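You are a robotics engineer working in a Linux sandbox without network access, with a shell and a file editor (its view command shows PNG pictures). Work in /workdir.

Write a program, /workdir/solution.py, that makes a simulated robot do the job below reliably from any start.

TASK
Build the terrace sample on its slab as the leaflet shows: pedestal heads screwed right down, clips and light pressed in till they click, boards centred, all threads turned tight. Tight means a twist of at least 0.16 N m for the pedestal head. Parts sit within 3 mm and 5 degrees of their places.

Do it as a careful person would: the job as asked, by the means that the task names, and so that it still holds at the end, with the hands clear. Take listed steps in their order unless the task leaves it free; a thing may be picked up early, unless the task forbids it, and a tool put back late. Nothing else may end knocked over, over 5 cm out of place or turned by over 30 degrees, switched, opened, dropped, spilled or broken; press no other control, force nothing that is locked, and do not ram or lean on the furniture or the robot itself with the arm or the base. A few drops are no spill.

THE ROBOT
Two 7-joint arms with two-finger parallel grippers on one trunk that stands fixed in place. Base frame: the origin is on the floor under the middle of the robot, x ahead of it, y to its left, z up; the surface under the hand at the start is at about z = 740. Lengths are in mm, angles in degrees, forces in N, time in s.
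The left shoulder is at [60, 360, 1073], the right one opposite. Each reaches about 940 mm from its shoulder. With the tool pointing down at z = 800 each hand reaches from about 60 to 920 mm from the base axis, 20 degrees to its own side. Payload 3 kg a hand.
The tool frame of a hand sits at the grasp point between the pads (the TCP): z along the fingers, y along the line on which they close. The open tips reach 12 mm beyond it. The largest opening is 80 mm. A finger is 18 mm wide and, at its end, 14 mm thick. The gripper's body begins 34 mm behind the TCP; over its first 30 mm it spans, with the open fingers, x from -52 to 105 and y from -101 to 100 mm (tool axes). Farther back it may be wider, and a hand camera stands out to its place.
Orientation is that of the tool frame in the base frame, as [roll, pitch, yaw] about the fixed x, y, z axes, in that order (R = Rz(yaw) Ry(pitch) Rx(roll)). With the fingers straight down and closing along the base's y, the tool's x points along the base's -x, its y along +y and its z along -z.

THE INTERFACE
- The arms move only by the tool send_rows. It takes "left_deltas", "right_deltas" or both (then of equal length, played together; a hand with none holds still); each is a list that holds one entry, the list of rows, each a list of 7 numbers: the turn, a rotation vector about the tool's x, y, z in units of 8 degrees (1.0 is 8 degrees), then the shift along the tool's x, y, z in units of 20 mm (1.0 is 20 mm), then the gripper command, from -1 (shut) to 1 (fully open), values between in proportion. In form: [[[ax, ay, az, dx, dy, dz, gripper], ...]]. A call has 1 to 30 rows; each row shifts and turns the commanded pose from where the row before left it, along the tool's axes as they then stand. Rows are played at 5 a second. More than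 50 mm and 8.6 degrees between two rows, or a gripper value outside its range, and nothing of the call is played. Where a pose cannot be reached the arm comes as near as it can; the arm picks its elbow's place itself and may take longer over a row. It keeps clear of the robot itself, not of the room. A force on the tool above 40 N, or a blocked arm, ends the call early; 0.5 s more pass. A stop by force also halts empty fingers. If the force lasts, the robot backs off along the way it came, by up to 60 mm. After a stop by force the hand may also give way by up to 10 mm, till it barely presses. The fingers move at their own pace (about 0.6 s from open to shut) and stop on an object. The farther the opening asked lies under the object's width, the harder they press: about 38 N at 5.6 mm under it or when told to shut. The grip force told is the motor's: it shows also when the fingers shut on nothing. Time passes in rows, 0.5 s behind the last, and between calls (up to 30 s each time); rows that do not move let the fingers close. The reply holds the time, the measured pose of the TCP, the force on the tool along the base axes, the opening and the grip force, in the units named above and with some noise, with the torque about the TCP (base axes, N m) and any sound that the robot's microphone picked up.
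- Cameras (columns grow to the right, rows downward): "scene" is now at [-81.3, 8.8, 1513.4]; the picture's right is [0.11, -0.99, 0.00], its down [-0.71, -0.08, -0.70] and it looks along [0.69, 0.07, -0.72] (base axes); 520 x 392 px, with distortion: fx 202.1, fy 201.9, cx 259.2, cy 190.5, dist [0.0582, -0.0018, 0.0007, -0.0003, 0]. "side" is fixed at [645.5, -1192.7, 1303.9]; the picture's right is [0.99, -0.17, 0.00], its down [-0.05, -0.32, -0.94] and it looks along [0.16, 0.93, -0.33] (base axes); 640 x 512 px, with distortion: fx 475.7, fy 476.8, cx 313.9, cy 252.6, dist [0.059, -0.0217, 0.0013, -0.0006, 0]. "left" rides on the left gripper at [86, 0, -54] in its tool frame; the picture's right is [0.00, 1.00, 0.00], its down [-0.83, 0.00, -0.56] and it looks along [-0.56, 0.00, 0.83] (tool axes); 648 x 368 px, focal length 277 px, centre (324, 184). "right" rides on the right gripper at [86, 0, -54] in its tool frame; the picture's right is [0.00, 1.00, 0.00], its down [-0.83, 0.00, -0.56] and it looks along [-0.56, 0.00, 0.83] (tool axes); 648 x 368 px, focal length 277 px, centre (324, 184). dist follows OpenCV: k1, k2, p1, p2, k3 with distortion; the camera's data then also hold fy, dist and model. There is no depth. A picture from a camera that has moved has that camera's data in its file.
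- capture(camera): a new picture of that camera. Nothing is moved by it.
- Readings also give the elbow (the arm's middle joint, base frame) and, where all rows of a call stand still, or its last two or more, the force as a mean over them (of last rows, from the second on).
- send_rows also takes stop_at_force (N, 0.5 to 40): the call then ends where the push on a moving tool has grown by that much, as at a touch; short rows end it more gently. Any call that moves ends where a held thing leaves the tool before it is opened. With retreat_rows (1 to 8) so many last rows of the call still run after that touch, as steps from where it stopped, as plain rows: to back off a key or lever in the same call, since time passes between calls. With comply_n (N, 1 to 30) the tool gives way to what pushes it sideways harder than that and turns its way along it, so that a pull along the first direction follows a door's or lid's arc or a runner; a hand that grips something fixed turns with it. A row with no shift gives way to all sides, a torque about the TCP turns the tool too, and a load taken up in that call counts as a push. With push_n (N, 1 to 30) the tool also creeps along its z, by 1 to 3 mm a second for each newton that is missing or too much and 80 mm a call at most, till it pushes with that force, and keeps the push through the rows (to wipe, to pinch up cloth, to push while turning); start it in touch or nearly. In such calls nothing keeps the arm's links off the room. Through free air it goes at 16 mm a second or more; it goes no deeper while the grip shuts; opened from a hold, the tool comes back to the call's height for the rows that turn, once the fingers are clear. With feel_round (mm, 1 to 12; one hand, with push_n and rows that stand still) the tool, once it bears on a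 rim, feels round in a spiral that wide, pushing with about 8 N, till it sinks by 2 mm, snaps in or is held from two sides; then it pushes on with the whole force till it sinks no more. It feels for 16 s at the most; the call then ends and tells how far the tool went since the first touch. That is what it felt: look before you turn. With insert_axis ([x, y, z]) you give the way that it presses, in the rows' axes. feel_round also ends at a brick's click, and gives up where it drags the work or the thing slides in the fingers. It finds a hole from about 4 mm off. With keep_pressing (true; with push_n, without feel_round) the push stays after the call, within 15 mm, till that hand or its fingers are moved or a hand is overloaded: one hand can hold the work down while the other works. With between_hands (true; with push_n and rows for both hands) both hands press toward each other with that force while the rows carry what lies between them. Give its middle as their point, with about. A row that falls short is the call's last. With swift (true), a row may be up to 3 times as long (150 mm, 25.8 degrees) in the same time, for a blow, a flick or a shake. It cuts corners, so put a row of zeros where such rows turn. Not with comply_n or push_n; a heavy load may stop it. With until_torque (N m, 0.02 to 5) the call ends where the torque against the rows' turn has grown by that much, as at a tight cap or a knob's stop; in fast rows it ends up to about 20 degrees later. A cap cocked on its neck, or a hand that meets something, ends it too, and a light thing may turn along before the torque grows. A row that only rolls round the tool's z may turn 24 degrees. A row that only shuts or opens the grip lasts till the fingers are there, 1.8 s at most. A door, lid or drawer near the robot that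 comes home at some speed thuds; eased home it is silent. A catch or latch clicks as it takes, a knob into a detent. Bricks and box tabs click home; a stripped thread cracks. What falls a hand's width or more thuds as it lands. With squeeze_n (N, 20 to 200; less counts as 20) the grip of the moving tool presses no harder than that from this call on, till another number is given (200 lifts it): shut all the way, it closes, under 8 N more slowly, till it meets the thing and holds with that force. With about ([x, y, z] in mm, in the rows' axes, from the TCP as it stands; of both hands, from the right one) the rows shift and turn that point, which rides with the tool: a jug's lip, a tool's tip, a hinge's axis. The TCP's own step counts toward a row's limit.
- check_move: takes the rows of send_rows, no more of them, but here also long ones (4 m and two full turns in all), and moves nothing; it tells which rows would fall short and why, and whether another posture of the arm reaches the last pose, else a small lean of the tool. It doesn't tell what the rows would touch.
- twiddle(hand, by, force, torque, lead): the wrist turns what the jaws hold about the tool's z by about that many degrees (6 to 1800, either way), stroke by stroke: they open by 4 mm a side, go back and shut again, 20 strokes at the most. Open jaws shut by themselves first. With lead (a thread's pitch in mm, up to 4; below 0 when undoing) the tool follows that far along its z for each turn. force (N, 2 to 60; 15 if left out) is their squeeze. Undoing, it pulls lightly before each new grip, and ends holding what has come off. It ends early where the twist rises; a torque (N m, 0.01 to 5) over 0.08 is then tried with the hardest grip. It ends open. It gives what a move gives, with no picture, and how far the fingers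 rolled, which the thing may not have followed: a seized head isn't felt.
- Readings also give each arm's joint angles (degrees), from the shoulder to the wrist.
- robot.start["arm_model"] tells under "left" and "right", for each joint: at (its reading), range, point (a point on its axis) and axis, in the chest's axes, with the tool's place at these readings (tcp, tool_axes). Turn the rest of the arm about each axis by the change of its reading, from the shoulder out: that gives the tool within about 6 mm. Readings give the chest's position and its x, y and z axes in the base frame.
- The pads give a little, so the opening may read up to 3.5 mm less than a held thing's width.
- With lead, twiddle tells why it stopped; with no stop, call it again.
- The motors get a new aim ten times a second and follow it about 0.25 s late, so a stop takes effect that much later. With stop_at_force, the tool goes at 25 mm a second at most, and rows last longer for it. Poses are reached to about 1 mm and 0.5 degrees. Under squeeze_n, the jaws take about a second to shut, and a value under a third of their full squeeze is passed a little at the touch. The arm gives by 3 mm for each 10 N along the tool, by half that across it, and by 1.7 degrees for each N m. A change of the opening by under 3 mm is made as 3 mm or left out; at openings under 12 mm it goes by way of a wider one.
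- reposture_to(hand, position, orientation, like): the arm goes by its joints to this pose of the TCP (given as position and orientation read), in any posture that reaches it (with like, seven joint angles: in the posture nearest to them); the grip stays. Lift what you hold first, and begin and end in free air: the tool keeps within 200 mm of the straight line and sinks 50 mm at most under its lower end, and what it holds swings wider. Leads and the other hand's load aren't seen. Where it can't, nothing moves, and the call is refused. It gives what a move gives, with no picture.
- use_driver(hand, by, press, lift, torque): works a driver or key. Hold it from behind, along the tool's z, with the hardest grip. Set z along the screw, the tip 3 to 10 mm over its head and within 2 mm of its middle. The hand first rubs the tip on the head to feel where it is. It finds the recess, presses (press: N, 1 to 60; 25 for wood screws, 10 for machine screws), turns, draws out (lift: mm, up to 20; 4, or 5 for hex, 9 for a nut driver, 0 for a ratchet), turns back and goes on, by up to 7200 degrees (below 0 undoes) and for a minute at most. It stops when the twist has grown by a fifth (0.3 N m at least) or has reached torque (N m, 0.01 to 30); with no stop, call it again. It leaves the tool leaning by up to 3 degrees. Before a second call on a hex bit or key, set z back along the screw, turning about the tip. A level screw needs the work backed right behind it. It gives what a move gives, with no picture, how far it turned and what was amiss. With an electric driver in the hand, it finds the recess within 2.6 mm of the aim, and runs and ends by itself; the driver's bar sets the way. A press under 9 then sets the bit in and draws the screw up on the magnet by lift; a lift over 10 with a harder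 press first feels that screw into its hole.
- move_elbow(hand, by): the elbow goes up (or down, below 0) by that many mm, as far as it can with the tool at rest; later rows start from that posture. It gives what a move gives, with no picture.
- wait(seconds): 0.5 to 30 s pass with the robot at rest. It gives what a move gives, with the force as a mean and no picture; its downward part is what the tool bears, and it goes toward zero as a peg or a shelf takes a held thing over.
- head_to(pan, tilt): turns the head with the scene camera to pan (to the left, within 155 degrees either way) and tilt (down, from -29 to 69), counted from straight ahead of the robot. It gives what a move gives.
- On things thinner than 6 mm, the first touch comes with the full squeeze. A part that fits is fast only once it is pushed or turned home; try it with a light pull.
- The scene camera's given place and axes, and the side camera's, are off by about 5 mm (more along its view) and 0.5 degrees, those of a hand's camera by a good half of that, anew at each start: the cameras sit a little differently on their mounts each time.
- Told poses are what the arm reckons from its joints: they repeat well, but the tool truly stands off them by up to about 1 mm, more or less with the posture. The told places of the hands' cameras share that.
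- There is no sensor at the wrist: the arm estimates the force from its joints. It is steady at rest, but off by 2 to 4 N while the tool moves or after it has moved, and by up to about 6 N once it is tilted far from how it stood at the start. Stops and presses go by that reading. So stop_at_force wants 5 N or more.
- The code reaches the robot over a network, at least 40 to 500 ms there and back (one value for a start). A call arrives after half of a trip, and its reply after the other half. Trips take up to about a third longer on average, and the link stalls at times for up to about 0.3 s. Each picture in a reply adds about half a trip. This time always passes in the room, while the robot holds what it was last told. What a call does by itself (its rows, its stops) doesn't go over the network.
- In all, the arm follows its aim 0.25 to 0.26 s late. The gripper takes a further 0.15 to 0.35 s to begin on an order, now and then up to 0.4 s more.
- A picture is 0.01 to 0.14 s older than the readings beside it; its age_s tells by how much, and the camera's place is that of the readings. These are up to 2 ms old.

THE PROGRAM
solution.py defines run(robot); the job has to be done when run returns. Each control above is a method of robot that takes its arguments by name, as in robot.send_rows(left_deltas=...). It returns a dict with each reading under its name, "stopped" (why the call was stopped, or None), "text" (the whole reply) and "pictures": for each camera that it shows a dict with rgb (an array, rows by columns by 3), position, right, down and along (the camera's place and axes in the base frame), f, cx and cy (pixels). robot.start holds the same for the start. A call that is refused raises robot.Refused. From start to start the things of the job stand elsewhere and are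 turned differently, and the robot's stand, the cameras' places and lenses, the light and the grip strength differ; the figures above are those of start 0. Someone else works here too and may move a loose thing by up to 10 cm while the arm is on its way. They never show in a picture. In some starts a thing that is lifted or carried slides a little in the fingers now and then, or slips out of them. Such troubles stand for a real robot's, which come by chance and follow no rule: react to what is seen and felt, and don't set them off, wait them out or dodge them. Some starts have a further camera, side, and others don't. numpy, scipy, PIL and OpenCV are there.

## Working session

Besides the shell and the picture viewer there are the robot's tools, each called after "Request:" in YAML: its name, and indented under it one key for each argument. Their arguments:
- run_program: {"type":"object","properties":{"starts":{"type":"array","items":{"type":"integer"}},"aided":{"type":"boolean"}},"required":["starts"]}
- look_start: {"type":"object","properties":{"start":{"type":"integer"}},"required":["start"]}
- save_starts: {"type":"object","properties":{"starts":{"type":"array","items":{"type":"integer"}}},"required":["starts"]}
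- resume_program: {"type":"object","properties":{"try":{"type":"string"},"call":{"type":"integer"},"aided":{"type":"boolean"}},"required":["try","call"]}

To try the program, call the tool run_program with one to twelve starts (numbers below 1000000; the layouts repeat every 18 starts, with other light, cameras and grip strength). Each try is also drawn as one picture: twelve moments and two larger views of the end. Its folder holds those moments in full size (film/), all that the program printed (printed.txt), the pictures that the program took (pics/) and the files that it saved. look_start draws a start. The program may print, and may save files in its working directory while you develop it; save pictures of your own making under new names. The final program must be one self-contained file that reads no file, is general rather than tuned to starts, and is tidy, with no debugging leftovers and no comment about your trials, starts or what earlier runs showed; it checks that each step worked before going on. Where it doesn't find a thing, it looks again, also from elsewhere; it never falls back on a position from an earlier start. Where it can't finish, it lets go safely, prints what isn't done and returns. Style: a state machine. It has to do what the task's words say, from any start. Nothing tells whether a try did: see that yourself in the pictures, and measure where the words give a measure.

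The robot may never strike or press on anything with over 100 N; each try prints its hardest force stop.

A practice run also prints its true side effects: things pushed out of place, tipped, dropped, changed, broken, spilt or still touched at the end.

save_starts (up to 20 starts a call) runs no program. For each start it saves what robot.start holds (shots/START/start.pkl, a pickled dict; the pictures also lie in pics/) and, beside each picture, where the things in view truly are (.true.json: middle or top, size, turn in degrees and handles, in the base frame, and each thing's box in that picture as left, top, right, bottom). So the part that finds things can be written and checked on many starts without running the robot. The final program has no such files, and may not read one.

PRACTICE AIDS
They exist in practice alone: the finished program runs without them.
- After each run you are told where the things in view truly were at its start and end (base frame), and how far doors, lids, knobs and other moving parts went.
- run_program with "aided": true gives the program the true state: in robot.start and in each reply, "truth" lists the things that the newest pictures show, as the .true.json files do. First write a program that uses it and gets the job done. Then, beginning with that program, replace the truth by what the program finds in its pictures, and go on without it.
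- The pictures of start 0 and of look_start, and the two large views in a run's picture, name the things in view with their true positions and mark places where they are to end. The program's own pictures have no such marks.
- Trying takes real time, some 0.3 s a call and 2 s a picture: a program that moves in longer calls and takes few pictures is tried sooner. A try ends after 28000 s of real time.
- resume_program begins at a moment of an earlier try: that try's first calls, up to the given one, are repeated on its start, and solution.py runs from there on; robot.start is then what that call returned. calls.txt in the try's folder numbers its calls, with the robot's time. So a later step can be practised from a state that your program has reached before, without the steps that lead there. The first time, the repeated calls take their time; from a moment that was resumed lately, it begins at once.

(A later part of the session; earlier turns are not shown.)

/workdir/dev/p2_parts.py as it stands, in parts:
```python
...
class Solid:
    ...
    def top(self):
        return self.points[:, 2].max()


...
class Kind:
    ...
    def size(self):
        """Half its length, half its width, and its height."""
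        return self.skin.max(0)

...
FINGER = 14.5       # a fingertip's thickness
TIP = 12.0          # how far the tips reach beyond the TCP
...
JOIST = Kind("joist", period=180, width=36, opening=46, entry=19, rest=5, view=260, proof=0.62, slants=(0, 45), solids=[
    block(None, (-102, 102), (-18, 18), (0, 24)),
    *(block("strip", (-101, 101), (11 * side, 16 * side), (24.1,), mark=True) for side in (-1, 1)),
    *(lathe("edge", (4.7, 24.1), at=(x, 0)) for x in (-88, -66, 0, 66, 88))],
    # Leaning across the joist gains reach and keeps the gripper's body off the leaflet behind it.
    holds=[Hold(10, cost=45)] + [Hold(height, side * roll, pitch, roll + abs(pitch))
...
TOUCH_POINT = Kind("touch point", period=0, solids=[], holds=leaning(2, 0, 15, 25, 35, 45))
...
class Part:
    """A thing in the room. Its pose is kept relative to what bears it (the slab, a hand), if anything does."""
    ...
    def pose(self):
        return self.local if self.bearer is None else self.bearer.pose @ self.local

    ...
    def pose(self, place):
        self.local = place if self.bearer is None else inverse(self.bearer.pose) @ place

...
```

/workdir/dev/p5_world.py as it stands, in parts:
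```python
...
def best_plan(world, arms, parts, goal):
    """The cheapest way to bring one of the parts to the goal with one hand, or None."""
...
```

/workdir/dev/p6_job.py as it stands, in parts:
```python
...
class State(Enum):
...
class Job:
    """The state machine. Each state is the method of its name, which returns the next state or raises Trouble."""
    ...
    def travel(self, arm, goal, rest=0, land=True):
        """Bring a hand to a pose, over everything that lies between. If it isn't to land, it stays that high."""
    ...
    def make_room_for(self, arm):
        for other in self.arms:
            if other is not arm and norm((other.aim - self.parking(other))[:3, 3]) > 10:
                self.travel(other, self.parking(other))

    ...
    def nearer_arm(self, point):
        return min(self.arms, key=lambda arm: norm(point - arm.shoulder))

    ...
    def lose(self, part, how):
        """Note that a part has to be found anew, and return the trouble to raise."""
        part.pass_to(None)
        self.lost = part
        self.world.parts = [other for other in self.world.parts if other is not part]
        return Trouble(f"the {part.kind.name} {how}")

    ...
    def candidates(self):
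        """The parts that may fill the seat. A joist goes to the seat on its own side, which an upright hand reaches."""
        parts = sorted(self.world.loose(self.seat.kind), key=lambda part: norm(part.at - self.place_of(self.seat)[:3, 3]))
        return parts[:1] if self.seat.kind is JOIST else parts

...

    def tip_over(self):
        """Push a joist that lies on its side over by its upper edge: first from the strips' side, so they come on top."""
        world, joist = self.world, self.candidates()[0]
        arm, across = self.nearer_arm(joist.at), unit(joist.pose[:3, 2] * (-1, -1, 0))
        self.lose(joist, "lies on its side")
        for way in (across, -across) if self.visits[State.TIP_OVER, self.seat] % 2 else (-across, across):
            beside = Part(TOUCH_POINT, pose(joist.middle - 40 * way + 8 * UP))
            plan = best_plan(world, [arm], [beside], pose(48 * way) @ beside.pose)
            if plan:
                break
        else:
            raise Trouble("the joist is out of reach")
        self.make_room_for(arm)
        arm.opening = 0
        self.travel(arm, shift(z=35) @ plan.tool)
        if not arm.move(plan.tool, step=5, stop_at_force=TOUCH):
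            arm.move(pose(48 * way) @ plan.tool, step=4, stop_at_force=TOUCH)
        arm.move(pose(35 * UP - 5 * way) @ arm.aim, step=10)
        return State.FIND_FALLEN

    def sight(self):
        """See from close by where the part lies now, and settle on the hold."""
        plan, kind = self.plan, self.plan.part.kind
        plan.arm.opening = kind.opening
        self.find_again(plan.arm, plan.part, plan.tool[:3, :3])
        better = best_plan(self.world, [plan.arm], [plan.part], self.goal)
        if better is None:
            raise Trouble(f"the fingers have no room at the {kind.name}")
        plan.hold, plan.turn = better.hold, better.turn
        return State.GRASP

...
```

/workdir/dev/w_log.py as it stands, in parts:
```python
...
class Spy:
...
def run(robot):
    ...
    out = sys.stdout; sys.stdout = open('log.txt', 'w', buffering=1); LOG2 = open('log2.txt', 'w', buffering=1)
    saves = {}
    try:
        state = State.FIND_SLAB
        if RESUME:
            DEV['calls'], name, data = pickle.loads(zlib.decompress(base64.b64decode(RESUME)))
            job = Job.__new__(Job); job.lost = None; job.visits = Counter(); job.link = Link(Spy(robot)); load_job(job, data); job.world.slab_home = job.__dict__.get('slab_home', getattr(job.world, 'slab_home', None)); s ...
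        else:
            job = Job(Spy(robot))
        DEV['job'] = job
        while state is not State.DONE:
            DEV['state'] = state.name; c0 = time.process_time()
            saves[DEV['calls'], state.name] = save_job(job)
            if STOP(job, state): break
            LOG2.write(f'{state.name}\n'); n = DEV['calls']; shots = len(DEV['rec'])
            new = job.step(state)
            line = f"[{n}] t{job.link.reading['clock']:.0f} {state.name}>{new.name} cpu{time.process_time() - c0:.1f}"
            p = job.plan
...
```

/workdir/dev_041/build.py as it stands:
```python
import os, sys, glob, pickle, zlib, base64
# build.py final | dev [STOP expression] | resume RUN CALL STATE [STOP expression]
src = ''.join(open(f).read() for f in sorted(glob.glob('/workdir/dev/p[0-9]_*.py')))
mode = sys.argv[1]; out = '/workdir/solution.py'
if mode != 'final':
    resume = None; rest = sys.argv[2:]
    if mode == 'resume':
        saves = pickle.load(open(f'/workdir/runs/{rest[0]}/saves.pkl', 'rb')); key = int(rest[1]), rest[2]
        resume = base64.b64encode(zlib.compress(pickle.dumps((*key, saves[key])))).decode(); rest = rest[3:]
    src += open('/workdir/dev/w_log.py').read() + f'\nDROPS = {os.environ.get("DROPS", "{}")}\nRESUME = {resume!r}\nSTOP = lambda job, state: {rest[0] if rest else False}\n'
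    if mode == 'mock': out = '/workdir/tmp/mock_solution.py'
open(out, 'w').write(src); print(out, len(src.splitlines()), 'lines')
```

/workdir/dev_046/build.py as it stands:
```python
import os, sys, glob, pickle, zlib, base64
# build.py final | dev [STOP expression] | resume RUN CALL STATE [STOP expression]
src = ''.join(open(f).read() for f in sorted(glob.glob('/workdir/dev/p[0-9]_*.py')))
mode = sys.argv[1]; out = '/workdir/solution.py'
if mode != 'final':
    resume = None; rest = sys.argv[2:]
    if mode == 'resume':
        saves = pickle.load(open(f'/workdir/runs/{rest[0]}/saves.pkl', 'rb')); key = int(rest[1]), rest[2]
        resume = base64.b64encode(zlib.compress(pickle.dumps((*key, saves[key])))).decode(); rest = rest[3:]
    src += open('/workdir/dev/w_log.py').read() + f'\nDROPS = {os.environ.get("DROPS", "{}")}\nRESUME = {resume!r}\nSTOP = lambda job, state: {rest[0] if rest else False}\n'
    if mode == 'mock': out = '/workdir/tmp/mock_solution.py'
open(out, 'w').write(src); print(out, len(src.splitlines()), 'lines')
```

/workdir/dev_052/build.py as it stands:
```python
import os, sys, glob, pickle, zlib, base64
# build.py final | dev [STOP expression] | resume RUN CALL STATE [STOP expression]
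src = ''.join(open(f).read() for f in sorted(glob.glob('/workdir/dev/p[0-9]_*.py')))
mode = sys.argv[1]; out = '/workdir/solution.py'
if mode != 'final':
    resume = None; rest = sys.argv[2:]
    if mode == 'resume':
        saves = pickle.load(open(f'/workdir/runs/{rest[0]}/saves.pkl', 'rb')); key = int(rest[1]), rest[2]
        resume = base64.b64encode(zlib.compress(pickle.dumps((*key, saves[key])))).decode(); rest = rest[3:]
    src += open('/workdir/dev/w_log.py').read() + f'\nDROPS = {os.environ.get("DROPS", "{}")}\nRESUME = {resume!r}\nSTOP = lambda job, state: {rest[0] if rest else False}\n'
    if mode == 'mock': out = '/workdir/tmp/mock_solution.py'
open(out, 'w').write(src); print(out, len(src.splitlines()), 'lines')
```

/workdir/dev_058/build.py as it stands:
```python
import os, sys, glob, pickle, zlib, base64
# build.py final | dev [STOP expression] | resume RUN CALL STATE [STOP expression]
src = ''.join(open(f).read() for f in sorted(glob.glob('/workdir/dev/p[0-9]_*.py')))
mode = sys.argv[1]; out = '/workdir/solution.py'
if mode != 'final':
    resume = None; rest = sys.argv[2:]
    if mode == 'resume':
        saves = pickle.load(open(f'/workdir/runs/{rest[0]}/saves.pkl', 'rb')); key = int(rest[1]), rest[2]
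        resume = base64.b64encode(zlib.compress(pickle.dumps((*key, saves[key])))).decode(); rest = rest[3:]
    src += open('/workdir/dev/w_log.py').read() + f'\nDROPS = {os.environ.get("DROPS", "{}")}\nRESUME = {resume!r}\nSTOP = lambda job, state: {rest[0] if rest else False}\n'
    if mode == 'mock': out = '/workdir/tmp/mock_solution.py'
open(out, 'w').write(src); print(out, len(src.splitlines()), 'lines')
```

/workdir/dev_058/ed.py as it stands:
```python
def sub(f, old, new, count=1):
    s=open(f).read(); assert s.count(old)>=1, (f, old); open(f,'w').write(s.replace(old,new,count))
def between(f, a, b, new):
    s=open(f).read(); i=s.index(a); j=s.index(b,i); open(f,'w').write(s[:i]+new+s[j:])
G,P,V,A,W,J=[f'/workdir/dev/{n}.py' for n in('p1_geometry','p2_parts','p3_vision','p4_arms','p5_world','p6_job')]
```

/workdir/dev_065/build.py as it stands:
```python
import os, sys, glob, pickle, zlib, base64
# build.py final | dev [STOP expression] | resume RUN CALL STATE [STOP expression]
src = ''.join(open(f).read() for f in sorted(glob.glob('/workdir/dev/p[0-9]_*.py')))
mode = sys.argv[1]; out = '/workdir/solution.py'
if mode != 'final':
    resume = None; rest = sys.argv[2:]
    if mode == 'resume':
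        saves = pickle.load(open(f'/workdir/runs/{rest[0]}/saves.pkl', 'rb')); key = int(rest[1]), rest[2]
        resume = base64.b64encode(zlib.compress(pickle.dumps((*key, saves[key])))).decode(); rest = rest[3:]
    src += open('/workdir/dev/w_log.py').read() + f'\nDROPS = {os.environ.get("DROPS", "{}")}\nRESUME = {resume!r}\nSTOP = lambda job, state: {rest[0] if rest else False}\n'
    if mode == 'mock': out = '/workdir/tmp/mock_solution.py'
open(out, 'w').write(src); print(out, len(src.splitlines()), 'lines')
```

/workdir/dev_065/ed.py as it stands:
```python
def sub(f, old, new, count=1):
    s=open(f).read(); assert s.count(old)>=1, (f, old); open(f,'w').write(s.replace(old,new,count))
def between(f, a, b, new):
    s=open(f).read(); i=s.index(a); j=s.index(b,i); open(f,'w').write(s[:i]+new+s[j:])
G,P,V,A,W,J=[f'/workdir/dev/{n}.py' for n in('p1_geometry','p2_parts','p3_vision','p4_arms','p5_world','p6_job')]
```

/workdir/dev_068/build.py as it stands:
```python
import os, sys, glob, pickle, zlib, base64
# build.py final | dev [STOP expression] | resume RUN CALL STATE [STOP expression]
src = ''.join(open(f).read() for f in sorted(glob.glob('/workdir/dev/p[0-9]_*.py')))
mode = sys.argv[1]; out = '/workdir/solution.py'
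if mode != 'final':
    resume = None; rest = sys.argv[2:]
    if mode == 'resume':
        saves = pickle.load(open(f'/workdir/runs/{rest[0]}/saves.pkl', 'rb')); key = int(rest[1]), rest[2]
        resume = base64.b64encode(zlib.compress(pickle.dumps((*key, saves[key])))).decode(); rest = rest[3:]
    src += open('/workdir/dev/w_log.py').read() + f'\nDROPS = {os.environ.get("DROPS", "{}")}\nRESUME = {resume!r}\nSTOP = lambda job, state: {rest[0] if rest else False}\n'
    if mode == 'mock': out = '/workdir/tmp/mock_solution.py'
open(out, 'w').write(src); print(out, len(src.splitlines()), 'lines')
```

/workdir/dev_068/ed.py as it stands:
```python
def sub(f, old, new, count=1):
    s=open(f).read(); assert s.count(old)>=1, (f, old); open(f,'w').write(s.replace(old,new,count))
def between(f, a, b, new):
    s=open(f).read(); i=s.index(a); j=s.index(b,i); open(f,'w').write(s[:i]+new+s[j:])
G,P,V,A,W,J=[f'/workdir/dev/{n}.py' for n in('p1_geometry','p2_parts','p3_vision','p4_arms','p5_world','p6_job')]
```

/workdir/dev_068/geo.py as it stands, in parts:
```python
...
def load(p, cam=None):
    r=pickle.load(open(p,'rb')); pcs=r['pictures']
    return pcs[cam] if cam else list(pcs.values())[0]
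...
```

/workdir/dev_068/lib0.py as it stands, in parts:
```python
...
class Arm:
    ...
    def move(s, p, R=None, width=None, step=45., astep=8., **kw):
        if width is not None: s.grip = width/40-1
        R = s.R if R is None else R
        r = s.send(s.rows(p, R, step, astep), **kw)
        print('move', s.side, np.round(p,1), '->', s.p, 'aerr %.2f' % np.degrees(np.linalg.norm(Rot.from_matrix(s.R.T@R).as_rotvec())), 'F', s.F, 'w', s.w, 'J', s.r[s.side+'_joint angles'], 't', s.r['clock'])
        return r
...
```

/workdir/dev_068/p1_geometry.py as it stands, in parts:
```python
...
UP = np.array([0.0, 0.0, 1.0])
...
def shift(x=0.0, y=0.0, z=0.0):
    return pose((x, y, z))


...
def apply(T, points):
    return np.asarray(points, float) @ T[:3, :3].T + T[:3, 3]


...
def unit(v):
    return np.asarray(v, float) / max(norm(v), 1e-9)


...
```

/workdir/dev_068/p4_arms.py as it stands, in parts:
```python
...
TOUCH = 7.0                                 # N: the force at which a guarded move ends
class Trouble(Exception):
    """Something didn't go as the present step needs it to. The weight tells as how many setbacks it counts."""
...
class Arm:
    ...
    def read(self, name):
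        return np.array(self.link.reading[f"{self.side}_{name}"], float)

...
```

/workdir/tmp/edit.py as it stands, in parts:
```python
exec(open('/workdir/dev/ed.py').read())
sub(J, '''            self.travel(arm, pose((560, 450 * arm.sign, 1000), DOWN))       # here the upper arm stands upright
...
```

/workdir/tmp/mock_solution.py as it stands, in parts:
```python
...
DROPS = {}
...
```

Request:
run_program:
  starts: [283,284,285,290,294,295]
  aided: true

```text
start 283: the program ran to its end; ended at 1524 s after 552 calls; force stops 0; side effects: none; picture: runs/071_start283/film.png
truly, at the start (base frame, mm): pedestal slab middle [734.0, 69.0, 766.0], turned -84.0 degrees; joist pad middle [712.0, -292.0, 744.0], turned -94.0 degrees; joist pad middle [656.0, -386.0, 744.0], turned -123.0 degrees; joist pad middle [775.0, -284.0, 744.0], turned -89.0 degrees; joist pad middle [777.0, -356.0, 744.0], turned -112.0 degrees; aluminium joist middle [878.0, 374.0, 752.0], turned 0.0 degrees; aluminium joist middle [876.0, -267.0, 752.0], turned 16.0 degrees; reeded teak board middle [596.0, 398.0, 750.0], turned -85.0 degrees; drilled teak board middle [804.0, 363.0, 750.0], turned -95.0 degrees; reeded teak board middle [710.0, 401.0, 750.0], turned -94.0 degrees; pedestal head middle [717.0, -144.0, 766.0], turned -91.0 degrees; pedestal head middle [693.0, -219.0, 766.0], turned -92.0 degrees; pedestal head middle [788.0, -140.0, 766.0], turned -89.0 degrees; pedestal head middle [785.0, -213.0, 766.0], turned -90.0 degrees; board clip middle [580.0, -142.0, 754.0], turned -91.0 degrees; board clip middle [579.0, -190.0, 754.0], turned -91.0 degrees
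truly, at the end (base frame, mm): pedestal slab middle [664.0, 66.0, 766.0], turned -86.0 degrees; joist pad middle [569.0, 139.0, 807.0], turned -60.0 degrees; joist pad middle [745.0, 153.0, 807.0], turned -144.0 degrees; joist pad middle [757.0, -8.0, 807.0], turned -70.0 degrees; joist pad middle [581.0, -21.0, 807.0], turned -78.0 degrees; aluminium joist middle [790.0, 280.0, 779.0], turned 32.0 degrees; aluminium joist middle [876.0, -267.0, 752.0], turned 16.0 degrees; reeded teak board middle [596.0, 398.0, 750.0], turned -85.0 degrees; drilled teak board middle [809.0, 365.0, 750.0], turned -94.0 degrees; reeded teak board middle [709.0, 401.0, 750.0], turned -94.0 degrees; pedestal head middle [745.0, 153.0, 804.0], turned -70.0 degrees; pedestal head middle [757.0, -7.0, 804.0], turned -56.0 degrees; pedestal head middle [582.0, -20.0, 804.0], turned -41.0 degrees; pedestal head middle [570.0, 139.0, 804.0], turned -59.0 degrees; board clip middle [580.0, -142.0, 754.0], turned -91.0 degrees; board clip middle [579.0, -190.0, 754.0], turned -91.0 degrees
119 log lines; last: [550] t1524 PARK>DONE cpu0.0
LOWER: the head doesn't go into its place
CARRY: the pad left the fingers
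Not done: joist, joist, clip, clip, clip, clip, clip, clip, board, board, drilled board, light

start 284: the program ran to its end; ended at 1169 s after 499 calls; force stops 0; side effects: none; picture: runs/071_start284/film.png
truly, at the start (base frame, mm): pedestal slab middle [742.0, 54.0, 766.0], turned -92.0 degrees; joist pad middle [696.0, -280.0, 744.0], turned -87.0 degrees; joist pad middle [645.0, -391.0, 744.0], turned -86.0 degrees; joist pad middle [784.0, -299.0, 744.0], turned -87.0 degrees; joist pad middle [815.0, -406.0, 744.0], turned -98.0 degrees; aluminium joist middle [837.0, 334.0, 752.0], turned -1.0 degrees; aluminium joist middle [887.0, -251.0, 752.0], turned -11.0 degrees; reeded teak board middle [578.0, 396.0, 750.0], turned -90.0 degrees; drilled teak board middle [765.0, 371.0, 750.0], turned -92.0 degrees; reeded teak board middle [653.0, 341.0, 750.0], turned -90.0 degrees; pedestal head middle [706.0, -138.0, 766.0], turned -76.0 degrees; pedestal head middle [693.0, -213.0, 766.0], turned -94.0 degrees; pedestal head middle [790.0, -131.0, 766.0], turned -99.0 degrees; pedestal head middle [776.0, -220.0, 766.0], turned -81.0 degrees; board clip middle [554.0, -138.0, 754.0], turned -80.0 degrees; board clip middle [562.0, -186.0, 754.0], turned -80.0 degrees
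truly, at the end (base frame, mm): pedestal slab middle [688.0, 52.0, 766.0], turned -93.0 degrees; joist pad middle [780.0, 128.0, 807.0], turned -45.0 degrees; joist pad middle [604.0, 136.0, 807.0], turned -44.0 degrees; joist pad middle [595.0, -23.0, 807.0], turned -59.0 degrees; joist pad middle [771.0, -32.0, 807.0], turned -69.0 degrees; aluminium joist middle [691.0, 132.0, 823.0], turned 87.0 degrees; aluminium joist middle [684.0, -28.0, 823.0], turned -93.0 degrees; reeded teak board middle [578.0, 396.0, 750.0], turned -90.0 degrees; drilled teak board middle [765.0, 371.0, 750.0], turned -92.0 degrees; reeded teak board middle [653.0, 341.0, 750.0], turned -90.0 degrees; pedestal head middle [780.0, 128.0, 804.0], turned -31.0 degrees; pedestal head middle [604.0, 137.0, 804.0], turned -56.0 degrees; pedestal head middle [596.0, -23.0, 804.0], turned -87.0 degrees; pedestal head middle [772.0, -32.0, 804.0], turned -47.0 degrees; board clip middle [554.0, -138.0, 754.0], turned -80.0 degrees; board clip middle [562.0, -186.0, 754.0], turned -80.0 degrees
118 log lines; last: [499] t1169 CHOOSE>SIGHT cpu0.8 seat10 left clip [ 609.9 -178.7  751.6] Hold(height=2, roll=0, pitch=0, cost=0, depth=5.0) turn 300 cost 0 
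DRAG: the joist had to be shifted
DRAG: the joist had to be shifted
LOWER: the joist doesn't go into its place

start 285: the program ran to its end; ended at 3498 s after 925 calls; force stops 0; side effects: none; picture: runs/071_start285/film.png
truly, at the start (base frame, mm): pedestal slab middle [748.0, 60.0, 766.0], turned -87.0 degrees; joist pad middle [697.0, -296.0, 744.0], turned -113.0 degrees; joist pad middle [680.0, -396.0, 744.0], turned -116.0 degrees; joist pad middle [796.0, -280.0, 744.0], turned -91.0 degrees; joist pad middle [783.0, -348.0, 744.0], turned -54.0 degrees; aluminium joist middle [865.0, 399.0, 752.0], turned 8.0 degrees; aluminium joist middle [884.0, -267.0, 752.0], turned 12.0 degrees; reeded teak board middle [583.0, 390.0, 750.0], turned -87.0 degrees; drilled teak board middle [772.0, 367.0, 750.0], turned -95.0 degrees; reeded teak board middle [676.0, 385.0, 750.0], turned -85.0 degrees; pedestal head middle [710.0, -131.0, 766.0], turned -79.0 degrees; pedestal head middle [705.0, -222.0, 766.0], turned -98.0 degrees; pedestal head middle [786.0, -125.0, 766.0], turned -90.0 degrees; pedestal head middle [791.0, -213.0, 766.0], turned -93.0 degrees; board clip middle [564.0, -120.0, 754.0], turned -89.0 degrees; board clip middle [565.0, -168.0, 754.0], turned -89.0 degrees
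truly, at the end (base frame, mm): pedestal slab middle [674.0, 60.0, 766.0], turned -89.0 degrees; joist pad middle [585.0, 138.0, 807.0], turned -82.0 degrees; joist pad middle [761.0, 141.0, 807.0], turned -85.0 degrees; joist pad middle [763.0, -19.0, 807.0], turned -75.0 degrees; joist pad middle [587.0, -21.0, 807.0], turned -23.0 degrees; aluminium joist middle [817.0, 256.0, 774.0], turned -6.0 degrees; aluminium joist middle [884.0, -267.0, 752.0], turned 12.0 degrees; reeded teak board middle [583.0, 390.0, 750.0], turned -87.0 degrees; drilled teak board middle [771.0, 367.0, 750.0], turned -96.0 degrees; reeded teak board middle [676.0, 385.0, 750.0], turned -85.0 degrees; pedestal head middle [761.0, 142.0, 804.0], turned -82.0 degrees; pedestal head middle [585.0, 139.0, 804.0], turned -82.0 degrees; pedestal head middle [587.0, -21.0, 804.0], turned -72.0 degrees; pedestal head middle [763.0, -18.0, 804.0], turned -58.0 degrees; board clip middle [564.0, -120.0, 754.0], turned -89.0 degrees; board clip middle [565.0, -168.0, 754.0], turned -89.0 degrees
113 log lines; last: [923] t3498 PARK>DONE cpu0.0
Not done: joist, joist, clip, clip, clip, clip, clip, clip, board, board, drilled board, light

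start 290: the program ran to its end; ended at 1394 s after 508 calls; force stops 0; side effects: none; picture: runs/071_start290/film.png
truly, at the start (base frame, mm): pedestal slab middle [736.0, 66.0, 766.0], turned -87.0 degrees; joist pad middle [706.0, -294.0, 744.0], turned -79.0 degrees; joist pad middle [661.0, -375.0, 744.0], turned -97.0 degrees; joist pad middle [777.0, -294.0, 744.0], turned -115.0 degrees; joist pad middle [812.0, -383.0, 744.0], turned -81.0 degrees; aluminium joist middle [855.0, 420.0, 752.0], turned 11.0 degrees; aluminium joist middle [855.0, -225.0, 752.0], turned -2.0 degrees; reeded teak board middle [594.0, 373.0, 750.0], turned -92.0 degrees; drilled teak board middle [769.0, 377.0, 750.0], turned -90.0 degrees; reeded teak board middle [680.0, 396.0, 750.0], turned -92.0 degrees; pedestal head middle [712.0, -117.0, 766.0], turned -92.0 degrees; pedestal head middle [708.0, -194.0, 766.0], turned -94.0 degrees; pedestal head middle [785.0, -130.0, 766.0], turned -90.0 degrees; pedestal head middle [783.0, -208.0, 766.0], turned -93.0 degrees; board clip middle [583.0, -144.0, 754.0], turned -87.0 degrees; board clip middle [586.0, -192.0, 754.0], turned -87.0 degrees
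truly, at the end (base frame, mm): pedestal slab middle [670.0, 64.0, 766.0], turned -88.0 degrees; joist pad middle [579.0, 141.0, 807.0], turned -45.0 degrees; joist pad middle [760.0, -12.0, 807.0], turned -61.0 degrees; joist pad middle [585.0, -19.0, 807.0], turned -98.0 degrees; joist pad middle [754.0, 148.0, 807.0], turned -49.0 degrees; aluminium joist middle [885.0, 417.0, 758.0], turned 2.0 degrees; aluminium joist middle [855.0, -225.0, 752.0], turned -2.0 degrees; reeded teak board middle [594.0, 373.0, 750.0], turned -92.0 degrees; drilled teak board middle [769.0, 377.0, 750.0], turned -90.0 degrees; reeded teak board middle [680.0, 396.0, 750.0], turned -92.0 degrees; pedestal head middle [754.0, 148.0, 804.0], turned -55.0 degrees; pedestal head middle [578.0, 141.0, 804.0], turned -49.0 degrees; pedestal head middle [585.0, -19.0, 804.0], turned -74.0 degrees; pedestal head middle [761.0, -12.0, 804.0], turned -59.0 degrees; board clip middle [583.0, -144.0, 754.0], turned -87.0 degrees; board clip middle [586.0, -192.0, 754.0], turned -87.0 degrees
109 log lines; last: [506] t1394 PARK>DONE cpu0.0
CARRY: the joist left the fingers
Not done: joist, joist, clip, clip, clip, clip, clip, clip, board, board, drilled board, light

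start 294: the program ran to its end; ended at 930 s after 446 calls; force stops 0; side effects: none; picture: runs/071_start294/film.png
truly, at the start (base frame, mm): pedestal slab middle [754.0, 62.0, 766.0], turned -92.0 degrees; joist pad middle [712.0, -299.0, 744.0], turned -80.0 degrees; joist pad middle [590.0, -364.0, 744.0], turned -87.0 degrees; joist pad middle [803.0, -290.0, 744.0], turned -95.0 degrees; joist pad middle [798.0, -387.0, 744.0], turned -120.0 degrees; aluminium joist middle [851.0, 410.0, 752.0], turned -1.0 degrees; aluminium joist middle [891.0, -260.0, 752.0], turned -18.0 degrees; reeded teak board middle [572.0, 361.0, 750.0], turned -91.0 degrees; drilled teak board middle [761.0, 359.0, 750.0], turned -93.0 degrees; reeded teak board middle [663.0, 392.0, 750.0], turned -96.0 degrees; pedestal head middle [696.0, -130.0, 766.0], turned -101.0 degrees; pedestal head middle [689.0, -224.0, 766.0], turned -86.0 degrees; pedestal head middle [795.0, -122.0, 766.0], turned -86.0 degrees; pedestal head middle [793.0, -215.0, 766.0], turned -94.0 degrees; board clip middle [568.0, -135.0, 754.0], turned -95.0 degrees; board clip middle [564.0, -182.0, 754.0], turned -95.0 degrees
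truly, at the end (base frame, mm): pedestal slab middle [682.0, 63.0, 766.0], turned -92.0 degrees; joist pad middle [596.0, 145.0, 807.0], turned -52.0 degrees; joist pad middle [590.0, -15.0, 807.0], turned -59.0 degrees; joist pad middle [772.0, 140.0, 807.0], turned -3.0 degrees; joist pad middle [766.0, -21.0, 807.0], turned -98.0 degrees; aluminium joist middle [684.0, 142.0, 823.0], turned 88.0 degrees; aluminium joist middle [678.0, -18.0, 823.0], turned -92.0 degrees; reeded teak board middle [572.0, 361.0, 750.0], turned -91.0 degrees; drilled teak board middle [761.0, 358.0, 750.0], turned -93.0 degrees; reeded teak board middle [662.0, 392.0, 750.0], turned -96.0 degrees; pedestal head middle [772.0, 139.0, 804.0], turned -62.0 degrees; pedestal head middle [596.0, 146.0, 804.0], turned -40.0 degrees; pedestal head middle [591.0, -14.0, 804.0], turned -69.0 degrees; pedestal head middle [767.0, -21.0, 804.0], turned -66.0 degrees; board clip middle [568.0, -135.0, 754.0], turned -95.0 degrees; board clip middle [564.0, -182.0, 754.0], turned -95.0 degrees
110 log lines; last: [446] t930 CHOOSE>SIGHT cpu0.9 seat10 left clip [ 567.5 -134.7  752.8] Hold(height=2, roll=0, pitch=0, cost=0, depth=5.0) turn 300 cost 0 
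CARRY: the pad left the fingers

start 295: the program ran to its end; ended at 1151 s after 467 calls; force stops 0; side effects: none; picture: runs/071_start295/film.png
truly, at the start (base frame, mm): pedestal slab middle [739.0, 76.0, 766.0], turned -96.0 degrees; joist pad middle [696.0, -296.0, 744.0], turned -94.0 degrees; joist pad middle [715.0, -360.0, 744.0], turned -83.0 degrees; joist pad middle [778.0, -292.0, 744.0], turned -88.0 degrees; joist pad middle [841.0, -385.0, 744.0], turned -87.0 degrees; aluminium joist middle [861.0, 418.0, 752.0], turned -13.0 degrees; aluminium joist middle [864.0, -239.0, 752.0], turned 0.0 degrees; reeded teak board middle [571.0, 381.0, 750.0], turned -88.0 degrees; drilled teak board middle [756.0, 368.0, 750.0], turned -89.0 degrees; reeded teak board middle [671.0, 393.0, 750.0], turned -89.0 degrees; pedestal head middle [701.0, -142.0, 766.0], turned -97.0 degrees; pedestal head middle [714.0, -224.0, 766.0], turned -85.0 degrees; pedestal head middle [780.0, -120.0, 766.0], turned -83.0 degrees; pedestal head middle [795.0, -220.0, 766.0], turned -95.0 degrees; board clip middle [589.0, -151.0, 754.0], turned -93.0 degrees; board clip middle [586.0, -199.0, 754.0], turned -93.0 degrees
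truly, at the end (base frame, mm): pedestal slab middle [684.0, 75.0, 766.0], turned -95.0 degrees; joist pad middle [604.0, 163.0, 807.0], turned -49.0 degrees; joist pad middle [764.0, -13.0, 807.0], turned -13.0 degrees; joist pad middle [779.0, 147.0, 807.0], turned -47.0 degrees; joist pad middle [588.0, 4.0, 807.0], turned -62.0 degrees; aluminium joist middle [691.0, 155.0, 823.0], turned 85.0 degrees; aluminium joist middle [676.0, -5.0, 823.0], turned -96.0 degrees; reeded teak board middle [571.0, 381.0, 750.0], turned -88.0 degrees; drilled teak board middle [756.0, 368.0, 750.0], turned -89.0 degrees; reeded teak board middle [671.0, 393.0, 750.0], turned -89.0 degrees; pedestal head middle [779.0, 147.0, 804.0], turned -72.0 degrees; pedestal head middle [604.0, 163.0, 804.0], turned -37.0 degrees; pedestal head middle [589.0, 4.0, 804.0], turned -59.0 degrees; pedestal head middle [764.0, -13.0, 804.0], turned -75.0 degrees; board clip middle [589.0, -151.0, 754.0], turned -93.0 degrees; board clip middle [586.0, -199.0, 754.0], turned -93.0 degrees
113 log lines; last: [467] t1151 CHOOSE>SIGHT cpu0.7 seat10 left clip [ 636.3 -154.6  752.3] Hold(height=2, roll=0, pitch=0, cost=0, depth=5.0) turn 300 cost 0 
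DRAG: the joist had to be shifted
DRAG: the joist had to be shifted
```

```bash
cd /workdir; for s in 283 285 290; do echo == $s; awk '/seat8/{f=1} f' runs/071_start$s/log.txt | sed 's/| slab.*//' | cut -c1-150 | head -24; done
```

```text
== 283
[308] t567 CHOOSE>SIGHT cpu0.0 seat8 left joist [878.3 375.1 740.6] Hold(height=2.2, roll=14, pitch=0, cost=14, depth=5.0) turn 0 cost 42 
[308] t575 SIGHT>GRASP cpu0.2 joist [878.4 374.8 740.6] err [0.4 0.8 0.6] dyaw 0.1 tilt 0.0/0
[311] t583 GRASP>CARRY cpu0.0 w36.9
    ! tossed at [816.6 308.5 865.6] roll 56
[316] t592 CARRY>FIND_FALLEN cpu0.0
[320] t632 FIND_FALLEN>CHOOSE cpu33.2 joist [790.2 285.2 779. ] err [-0.  -0.1 -0.2] dyaw 15.6 tilt 91.1/90 
[332] t632 CHOOSE>TIP_OVER cpu0.0
[332] t659 TIP_OVER>FIND_FALLEN cpu0.1
[336] t699 FIND_FALLEN>CHOOSE cpu36.0 joist [796.9 289.3 779. ] err [-0.3  0.  -0.2] dyaw 10.8 tilt 91.1/90 
[348] t699 CHOOSE>TIP_OVER cpu0.0
[348] t726 TIP_OVER>FIND_FALLEN cpu0.1
[352] t766 FIND_FALLEN>CHOOSE cpu35.2 joist [767.4 271.1 779. ] err [ 0.1 -0.1 -0.2] dyaw -5.1 tilt 91.1/90 
[364] t766 CHOOSE>TIP_OVER cpu0.0
[364] t794 TIP_OVER>FIND_FALLEN cpu0.1
[368] t832 FIND_FALLEN>CHOOSE cpu34.2 joist [798.8 291.  779. ] err [-0.2  0.4 -0.2] dyaw 10.4 tilt 91.1/90 
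[380] t832 CHOOSE>TIP_OVER cpu0.0
[380] t861 TIP_OVER>FIND_FALLEN cpu0.1
[384] t898 FIND_FALLEN>CHOOSE cpu33.3 joist [769.8 271.9 778.7] err [-0.1  0.1 -0.5] dyaw -22.5 tilt 90.9/90 
[396] t898 CHOOSE>TIP_OVER cpu0.0
[396] t926 TIP_OVER>FIND_FALLEN cpu0.1
[400] t965 FIND_FALLEN>CHOOSE cpu34.5 joist [799.8 294.  779.1] err [ 0.2 -0.2 -0.1] dyaw 9.8 tilt 91.1/90 
[412] t965 CHOOSE>TIP_OVER cpu0.0
[412] t992 TIP_OVER>FIND_FALLEN cpu0.1
[416] t1031 FIND_FALLEN>CHOOSE cpu33.5 joist [772.4 272.8 778.5] err [ 0.7 -0.3 -0.7] dyaw -25.9 tilt 91.1/90 
== 285
[269] t549 CHOOSE>SIGHT cpu0.0 seat8 left joist [865.3 400.7 739.7] Hold(height=2.2, roll=14, pitch=0, cost=14, depth=5.0) turn 0 cost 18 
[269] t557 SIGHT>GRASP cpu0.2 joist [865.6 400.  739.7] err [ 0.6  1.  -0.3] dyaw -0.1 tilt 0.0/0
[272] t566 GRASP>CARRY cpu0.0 w36.5
    ! tossed at [791.4 298.5 864.6] roll 49
[277] t575 CARRY>FIND_FALLEN cpu0.0
[281] t616 FIND_FALLEN>CHOOSE cpu30.4 joist [787.8 275.9 778.6] err [-0.1  0.9 -0.8] dyaw 41.7 tilt 91.7/90 
[293] t616 CHOOSE>TIP_OVER cpu0.0
[293] t644 TIP_OVER>FIND_FALLEN cpu0.1
[297] t687 FIND_FALLEN>CHOOSE cpu37.6 joist [807.  301.9 776.8] err [-0.2  0.6 -0.5] dyaw -26.7 tilt 86.4/85 
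[309] t687 CHOOSE>TIP_OVER cpu0.0
[309] t718 TIP_OVER>FIND_FALLEN cpu0.1
[313] t1039 FIND_FALLEN>CHOOSE cpu186.7 joist [794.  271.  778.7] err [ 0.1  0.6 -0.8] dyaw -30.8 tilt 92.2/90 
[381] t1039 CHOOSE>TIP_OVER cpu0.0
[381] t1070 TIP_OVER>FIND_FALLEN cpu0.1
[385] t1497 FIND_FALLEN>CHOOSE cpu233.2 joist [817.8 294.5 774.6] err [-0.3  0.9 -0.5] dyaw -32.0 tilt 85.9/84 
[479] t1497 CHOOSE>TIP_OVER cpu0.0
[479] t1526 TIP_OVER>FIND_FALLEN cpu0.1
[483] t1838 FIND_FALLEN>CHOOSE cpu174.6 joist [804.2 264.5 776.2] err [ 0.6  1.4 -1.4] dyaw -17.9 tilt 88.4/87 
[551] t1838 CHOOSE>TIP_OVER cpu0.0
[551] t1865 TIP_OVER>FIND_FALLEN cpu0.1
[555] t1904 FIND_FALLEN>CHOOSE cpu28.6 joist [827.4 290.3 773. ] err [ 0.4  0.6 -0.2] dyaw -31.5 tilt 86.2/85 
[567] t1904 CHOOSE>TIP_OVER cpu0.0
[567] t1930 TIP_OVER>FIND_FALLEN cpu0.1
    ~ 645 move_elbow [556.3, -450.5, 1000.8] [-57, -3, 46, 132, 3, 50, -12] 
== 290
[271] t487 CHOOSE>SIGHT cpu0.0 seat8 left joist [855.1 420.5 740.7] Hold(height=2.2, roll=14, pitch=0, cost=14, depth=5.0) turn 0 cost 27 
[271] t493 SIGHT>GRASP cpu0.2 joist [854.9 420.5 740.7] err [-0.1  0.5  0.7] dyaw 0.1 tilt 0.0/0
[274] t501 GRASP>CARRY cpu0.0 w36.2
    ! 280 ['heard: thud', 'stopped in row 6 (left hand): the held thing left the tool; the commanded pose is now the measured one']
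CARRY: the joist left the fingers
[279] t503 CARRY>RECOVER cpu0.0
[280] t506 RECOVER>FIND_FALLEN cpu0.0
[282] t543 FIND_FALLEN>CHOOSE cpu26.6 joist [845.5 415.3 758.1] err [-0.2  0.9 -0.1] dyaw -0.3 tilt 90.7/90 
[294] t543 CHOOSE>TIP_OVER cpu0.0
[294] t566 TIP_OVER>FIND_FALLEN cpu0.0
[298] t604 FIND_FALLEN>CHOOSE cpu28.3 joist [878.6 420.3 758.2] err [ 0.7  0.6 -0.4] dyaw -0.0 tilt 92.6/90 
[310] t604 CHOOSE>TIP_OVER cpu0.0
[310] t628 TIP_OVER>FIND_FALLEN cpu0.0
[314] t669 FIND_FALLEN>CHOOSE cpu34.4 joist [863.4 418.  758. ] err [ 1.5  0.7 -0.7] dyaw 0.2 tilt 93.2/90 
[326] t669 CHOOSE>TIP_OVER cpu0.0
[326] t696 TIP_OVER>FIND_FALLEN cpu0.0
[330] t735 FIND_FALLEN>CHOOSE cpu30.3 joist [896.5 419.1 758.1] err [ 1.5  0.9 -0.7] dyaw 0.3 tilt 93.5/90 
[342] t735 CHOOSE>TIP_OVER cpu0.0
[342] t761 TIP_OVER>FIND_FALLEN cpu0.0
[346] t801 FIND_FALLEN>CHOOSE cpu31.8 joist [866.6 418.1 759. ] err [1.6 1.  0.3] dyaw 0.1 tilt 93.5/90 
[358] t801 CHOOSE>TIP_OVER cpu0.0
[358] t826 TIP_OVER>FIND_FALLEN cpu0.0
[362] t866 FIND_FALLEN>CHOOSE cpu29.2 joist [896.3 415.8 758.2] err [0.4 1.2 0.1] dyaw 0.2 tilt 90.4/90 
[374] t866 CHOOSE>TIP_OVER cpu0.0
```

```bash
cd /workdir && python3 - <<'E'
exec(open('/workdir/dev/ed.py').read())
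between(J,'    def tip_over(self):','    def sight(self):','''    def tip_over(self):
        """Tip a joist that lies on its side over with a rising stroke: first from the strips' side, so they come on top."""
        world, joist = self.world, self.candidates()[0]
        arm, across = self.nearer_arm(joist.at), unit(joist.pose[:3, 2] * (-1, -1, 0))
        self.lose(joist, "lies on its side")
        ways = (across, -across) if self.visits[State.TIP_OVER, self.seat] % 2 else (-across, across)
        for way, along in itertools.product(ways, (0, 30, -30)):
            beside = Part(TOUCH_POINT, pose(joist.middle + along * joist.pose[:3, 0] - 42 * way - 8 * UP))
            plan = best_plan(world, [arm], [beside], pose(50 * way + 24 * UP) @ beside.pose)
            if plan:
                break
        else:
            raise Trouble("the joist is out of reach")
        tips = apply(plan.tool, [(x, y, TIP) for x in (-9, 9) for y in (-FINGER, FINGER)])
        gap = ((joist.middle - tips) @ way).min() - JOIST.size[2] / 2
        self.make_room_for(arm)
        arm.opening = 0
        self.travel(arm, shift(z=45) @ plan.tool)
        if not arm.move(plan.tool, step=5, stop_at_force=TOUCH):
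            stroke = [pose((gap + ahead) * way + rise * UP) @ plan.tool for ahead, rise in ((-7, 0), (12, 20), (34, 24))]
            arm.move(*stroke, step=4, stop_at_force=2 * TOUCH)
        arm.move(pose(35 * UP - 5 * way) @ arm.aim, step=10)
        return State.FIND_FALLEN

''')
sub('/workdir/dev/w_log.py',"""        else:
            job = Job(Spy(robot))""","""            if DROPS.get('unseat'): job.lost = job.seat.part; job.seat.part = None
        else:
            job = Job(Spy(robot))""")
E
for s in 284 286 290 295; do echo == $s; grep -A2 "Landed" runs/069_start$s/log.txt | cut -c1-90; done
for s in 284 294 295; do echo == $s; awk '/seat8/{f=1} f' runs/071_start$s/log.txt | sed 's/| slab.*//' | grep "FIND_FALLEN>\|TIP_OVER>\|TURN_OVER>\|LOWER" | cut -c1-130 ; done
```

```text
== 284
Landed [750.0, 228.0, 765.0] -106.0 173
[41] t122 CARRY>CHOOSE cpu0.2 joist [728.4 186.  854.8] err [-24.3 -47.6 100. ] dyaw -9.6 
[57] t122 CHOOSE>DRAG cpu0.0
--
Landed [875.0, -248.0, 758.0] -19.0 90
[73] t190 CARRY>CHOOSE cpu0.3 joist [ 799.  -222.5  855.4] err [-82.6  28.5 107. ] dyaw -5
== 286
Landed [805.0, 290.0, 769.0] 38.0 13
[39] t112 CARRY>CHOOSE cpu0.2 joist [795.6 309.1 855.2] err [-16.1  14.1  94.8] dyaw -0.8 
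[55] t112 CHOOSE>SIGHT cpu0.0 seat9 right joist [ 848.8 -254.   740.1] Hold(height=2.2, ro
--
Landed [791.0, -151.0, 758.0] -34.0 90
[63] t158 CARRY>CHOOSE cpu0.3 joist [ 774.1 -150.1  856.4] err [-11.1  -4.3 107.5] dyaw -6
== 290
Landed [835.0, 388.0, 752.0] -8.0 0
[39] t110 CARRY>CHOOSE cpu0.3 joist [826.5 393.6 834.2] err [-4.   7.9 93.1] dyaw 27.2 til
[55] t110 CHOOSE>DRAG cpu0.0
--
Landed [707.0, -91.0, 758.0] -87.0 90
[78] t191 CARRY>CHOOSE cpu0.3 joist [717.3 -70.3 856.3] err [  7.8  27.3 108. ] dyaw 17.7 
== 295
Landed [845.0, 354.0, 758.0] 11.0 90
[39] t123 CARRY>CHOOSE cpu0.2 joist [817.7 349.  843.2] err [-22.3  -2.4  95.8] dyaw 1.9 t
[55] t123 CHOOSE>SIGHT cpu0.0 seat9 right joist [ 863.4 -240.   740.3] Hold(height=2.2, ro
== 284
[302] t622 FIND_FALLEN>CHOOSE cpu32.3 joist [878.7 326.2 763.2] err [-0.4  0.2 -0.8] dyaw 0.2 tilt 179.4/180 
[331] t725 FIND_FALLEN>CHOOSE cpu33.9 joist [856.  326.1 763. ] err [-0.2  0.1 -1. ] dyaw -0.0 tilt 179.0/180 
[355] t825 FIND_FALLEN>CHOOSE cpu31.7 joist [834.9 326.4 762.9] (no truth) 
[378] t900 TURN_OVER>CARRY cpu0.0
[389] t904 CARRY>LOWER cpu0.6 joist [687.7  53.9 880.5] err [ 2.7 -0.1 -7.5] dyaw -0.4 tilt 0.2/0 inhand [-30.1   0.2  14.9] [-0.1
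LOWER: the joist doesn't go into its place
[391] t916 LOWER>RECOVER cpu0.0 off [-0.1  0.2 32.8] F[ 0.2  0.3 -1.6]
[399] t921 CARRY>LOWER cpu0.6 joist [688.5  51.  880.6] err [ 3.5 -0.1 -7.4] dyaw 0.4 tilt 0.1/0 inhand [-30.1   0.2  14.9] [-0.1 
[401] t946 LOWER>RELEASE cpu0.0 off [ 2.7  0.7 -3.5] F[ 0.9 -0.1  0.6]
[431] t1014 FIND_FALLEN>CHOOSE cpu19.5 joist [ 817.3 -233.9  739.5] err [ 0.3 -0.9 -0.5] dyaw 0.9 tilt 0.0/0 
[455] t1077 FIND_FALLEN>CHOOSE cpu29.8 joist [ 798.4 -188.6  762.8] err [ 0.5 -0.7 -1.3] dyaw 0.4 tilt 179.5/180 
[478] t1155 TURN_OVER>CARRY cpu0.0
[489] t1158 CARRY>LOWER cpu0.2 joist [686.2  52.2 877.9] err [ 0.3  0.2 -1.1] dyaw -0.2 tilt 0.2/0 inhand [-29.3   0.2  17.3] [-0.
[491] t1164 LOWER>RELEASE cpu0.0 off [ 0.1 -0.6  0.1] F[-2.   0.3  2.9]
== 294
[326] t662 FIND_FALLEN>CHOOSE cpu20.6 joist [828.8 351.9 740.3] err [0.8 0.9 0.4] dyaw 0.0 tilt 0.0/0 
[349] t741 FIND_FALLEN>CHOOSE cpu23.4 joist [751.6 251.2 761.8] err [0.6 0.2 0.9] dyaw 0.4 tilt 0.0/0 
[372] t760 CARRY>LOWER cpu0.2 joist [689.  221.1 882.4] err [-0.   0.8  1.1] dyaw 0.3 tilt 12.9/13 inhand [-0.2  0.3 26.1] [-0.7 -
[374] t766 LOWER>RELEASE cpu0.0 off [ 0.6 -0.2  0.1] F[-0.1 -0.2  0.1]
[394] t835 FIND_FALLEN>CHOOSE cpu22.4 joist [ 856.1 -252.8  740.9] err [-0.9 -0.8  1. ] dyaw -0.3 tilt 0.0/0 
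[417] t899 FIND_FALLEN>CHOOSE cpu20.0 joist [ 806.  -243.   740.7] err [-1.  -1.   0.7] dyaw -0.0 tilt 0.0/0 
[436] t919 CARRY>LOWER cpu0.2 joist [675.9 -96.8 883.3] err [-0.  -0.5  0.2] dyaw -0.4 tilt 6.5/6 inhand [-0.2  2.6 26.1] [-7.2  0
[438] t924 LOWER>RELEASE cpu0.0 off [ 0.1  0.4 -0.5] F[-0.4  0.9  1.2]
== 295
[307] t679 FIND_FALLEN>CHOOSE cpu34.3 joist [875.7 368.8 764.1] (no truth) 
[336] t783 FIND_FALLEN>CHOOSE cpu31.7 joist [855.5 367.7 763.9] err [ 0.4  0.7 -0.1] dyaw 0.3 tilt 179.3/180 
[360] t889 FIND_FALLEN>CHOOSE cpu30.3 joist [833.5 367.4 764. ] (no truth) 
[383] t969 TURN_OVER>CARRY cpu0.0
[394] t973 CARRY>LOWER cpu0.2 joist [683.3  75.4 882.1] err [-0.7 -0.5  0.1] dyaw -0.1 tilt 0.8/0 inhand [-29.1  -0.6  13.5] [ 0.9
[396] t980 LOWER>RELEASE cpu0.0 off [0.6 0.7 0.2] F[-1.1 -1.4  3.2]
[415] t1052 FIND_FALLEN>CHOOSE cpu20.2 joist [ 786.3 -154.4  740. ] err [ 0.3 -1.4  0. ] dyaw -0.2 tilt 0.0/0 
[438] t1117 FIND_FALLEN>CHOOSE cpu18.8 joist [ 774.6 -141.8  740.3] err [-0.4 -0.8  0.3] dyaw -0.5 tilt 0.0/0 
[457] t1139 CARRY>LOWER cpu0.2 joist [668.6 -85.1 882.9] err [-0.5 -0.8  0.7] dyaw 0.5 tilt 8.1/8 inhand [-0.  -1.8 25.6] [ 5.8 -0
[459] t1145 LOWER>RELEASE cpu0.0 off [ 0.2 -0.2 -0.2] F[1.7 0.5 4.8]
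```

```bash
cd /workdir && python3 -c "
import pickle
for s in (284,286,290,295): print(s, list(pickle.load(open(f'runs/069_start{s}/saves.pkl','rb')))[-3:])
"; DROPS="{'state':'FIND_FALLEN','unseat':1,'toss':1}" python3 dev/build.py resume 069_start295 55 CHOOSE "state is State.CHOOSE and job.visits[State.TIP_OVER, job.seat] >= 1"
```

```text
284 [(68, 'GRASP'), (73, 'CARRY'), (89, 'CHOOSE')]
286 [(58, 'GRASP'), (63, 'CARRY'), (79, 'CHOOSE')]
290 [(73, 'GRASP'), (78, 'CARRY'), (94, 'CHOOSE')]
295 [(89, 'LOWER'), (92, 'RELEASE'), (95, 'CHOOSE')]
/workdir/solution.py 2251 lines
```

Request:
resume_program:
  try: "069_start295"
  call: 55
  aided: true

```text
start 295: the program ran to its end; ended at 231 s after 28 calls; force stops 0; side effects: none; picture: runs/072_start295/film.png
truly, at the start (base frame, mm): pedestal slab middle [739.0, 76.0, 766.0], turned -96.0 degrees; joist pad middle [696.0, -296.0, 744.0], turned -94.0 degrees; joist pad middle [715.0, -360.0, 744.0], turned -83.0 degrees; joist pad middle [778.0, -292.0, 744.0], turned -88.0 degrees; joist pad middle [841.0, -385.0, 744.0], turned -87.0 degrees; aluminium joist middle [861.0, 418.0, 752.0], turned -13.0 degrees; aluminium joist middle [864.0, -239.0, 752.0], turned 0.0 degrees; reeded teak board middle [571.0, 381.0, 750.0], turned -88.0 degrees; drilled teak board middle [756.0, 368.0, 750.0], turned -89.0 degrees; reeded teak board middle [671.0, 393.0, 750.0], turned -89.0 degrees; pedestal head middle [701.0, -142.0, 766.0], turned -97.0 degrees; pedestal head middle [714.0, -224.0, 766.0], turned -85.0 degrees; pedestal head middle [780.0, -120.0, 766.0], turned -83.0 degrees; pedestal head middle [795.0, -220.0, 766.0], turned -95.0 degrees; board clip middle [589.0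, -151.0, 754.0], turned -93.0 degrees; board clip middle [586.0, -199.0, 754.0], turned -93.0 degrees
truly, at the end (base frame, mm): pedestal slab middle [685.0, 76.0, 766.0], turned -96.0 degrees; joist pad middle [696.0, -296.0, 744.0], turned -94.0 degrees; joist pad middle [715.0, -360.0, 744.0], turned -83.0 degrees; joist pad middle [778.0, -292.0, 744.0], turned -88.0 degrees; joist pad middle [841.0, -385.0, 744.0], turned -87.0 degrees; aluminium joist middle [813.0, 349.0, 758.0], turned 4.0 degrees; aluminium joist middle [864.0, -239.0, 752.0], turned 0.0 degrees; reeded teak board middle [571.0, 381.0, 750.0], turned -88.0 degrees; drilled teak board middle [756.0, 368.0, 750.0], turned -89.0 degrees; reeded teak board middle [671.0, 393.0, 750.0], turned -89.0 degrees; pedestal head middle [701.0, -142.0, 766.0], turned -97.0 degrees; pedestal head middle [714.0, -224.0, 766.0], turned -85.0 degrees; pedestal head middle [780.0, -120.0, 766.0], turned -83.0 degrees; pedestal head middle [795.0, -220.0, 766.0], turned -95.0 degrees; board clip middle [589.0, -151.0, 754.0], turned -93.0 degrees; board clip middle [586.0, -199.0, 754.0], turned -93.0 degrees
4 log lines; last: [71] t231 FIND_FALLEN>CHOOSE cpu27.1 joist [801.4 348.3 757.8] err [0.4 0.1 0. ] dyaw -0.2 tilt 88.9/90 | slab [686.3  75.2 739.7] err [ 1.3 -0.8  0.2
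```

```bash
cd /workdir && d=$(ls -td runs/* | head -1); echo $d; sed 's/| slab.*//' $d/log.txt | cut -c1-150; grep "TIP_OVER t" $d/log2.txt | cut -c1-150
```

```text
runs/072_start295
[55] t164 FIND_FALLEN>CHOOSE cpu27.8 joist [833.  352.1 757.7] err [-0.2  0.4 -0.3] dyaw -0.1 tilt 89.6/90 
[67] t164 CHOOSE>TIP_OVER cpu0.0
[67] t191 TIP_OVER>FIND_FALLEN cpu0.1
[71] t231 FIND_FALLEN>CHOOSE cpu27.1 joist [801.4 348.3 757.8] err [0.4 0.1 0. ] dyaw -0.2 tilt 88.9/90 
  68 TIP_OVER t182.6 l n16 [884.7, 363.2, 811.5] [-179.9, 15.1, -179.9] F[-0.8, -0.9, -1.2] Tz0.15 w0.0 J[3, 65, -5, 59, 6, 41, -3] 
  69 TIP_OVER t185.2 l n9 [884.5, 362.5, 766.7] [-179.9, 15.1, -180.0] F[-1.2, -1.8, -0.7] Tz0.06 w0.0 J[2, 71, -4, 55, 6, 39, -3] 
  70 TIP_OVER t189.8 l n19 [831.7, 352.1, 789.5] [-179.9, 15.1, -179.9] F[1.1, -1.3, -1.1] Tz0.03 w0.0 J[4, 55, -4, 81, 6, 29, -3] 
  71 TIP_OVER t191.4 l n4 [836.8, 353.9, 825.3] [-180.0, 15.1, -180.0] F[-0.2, -1.0, -0.1] Tz0.1 w0.0 J[4, 52, -4, 81, 6, 32, -3] 
```

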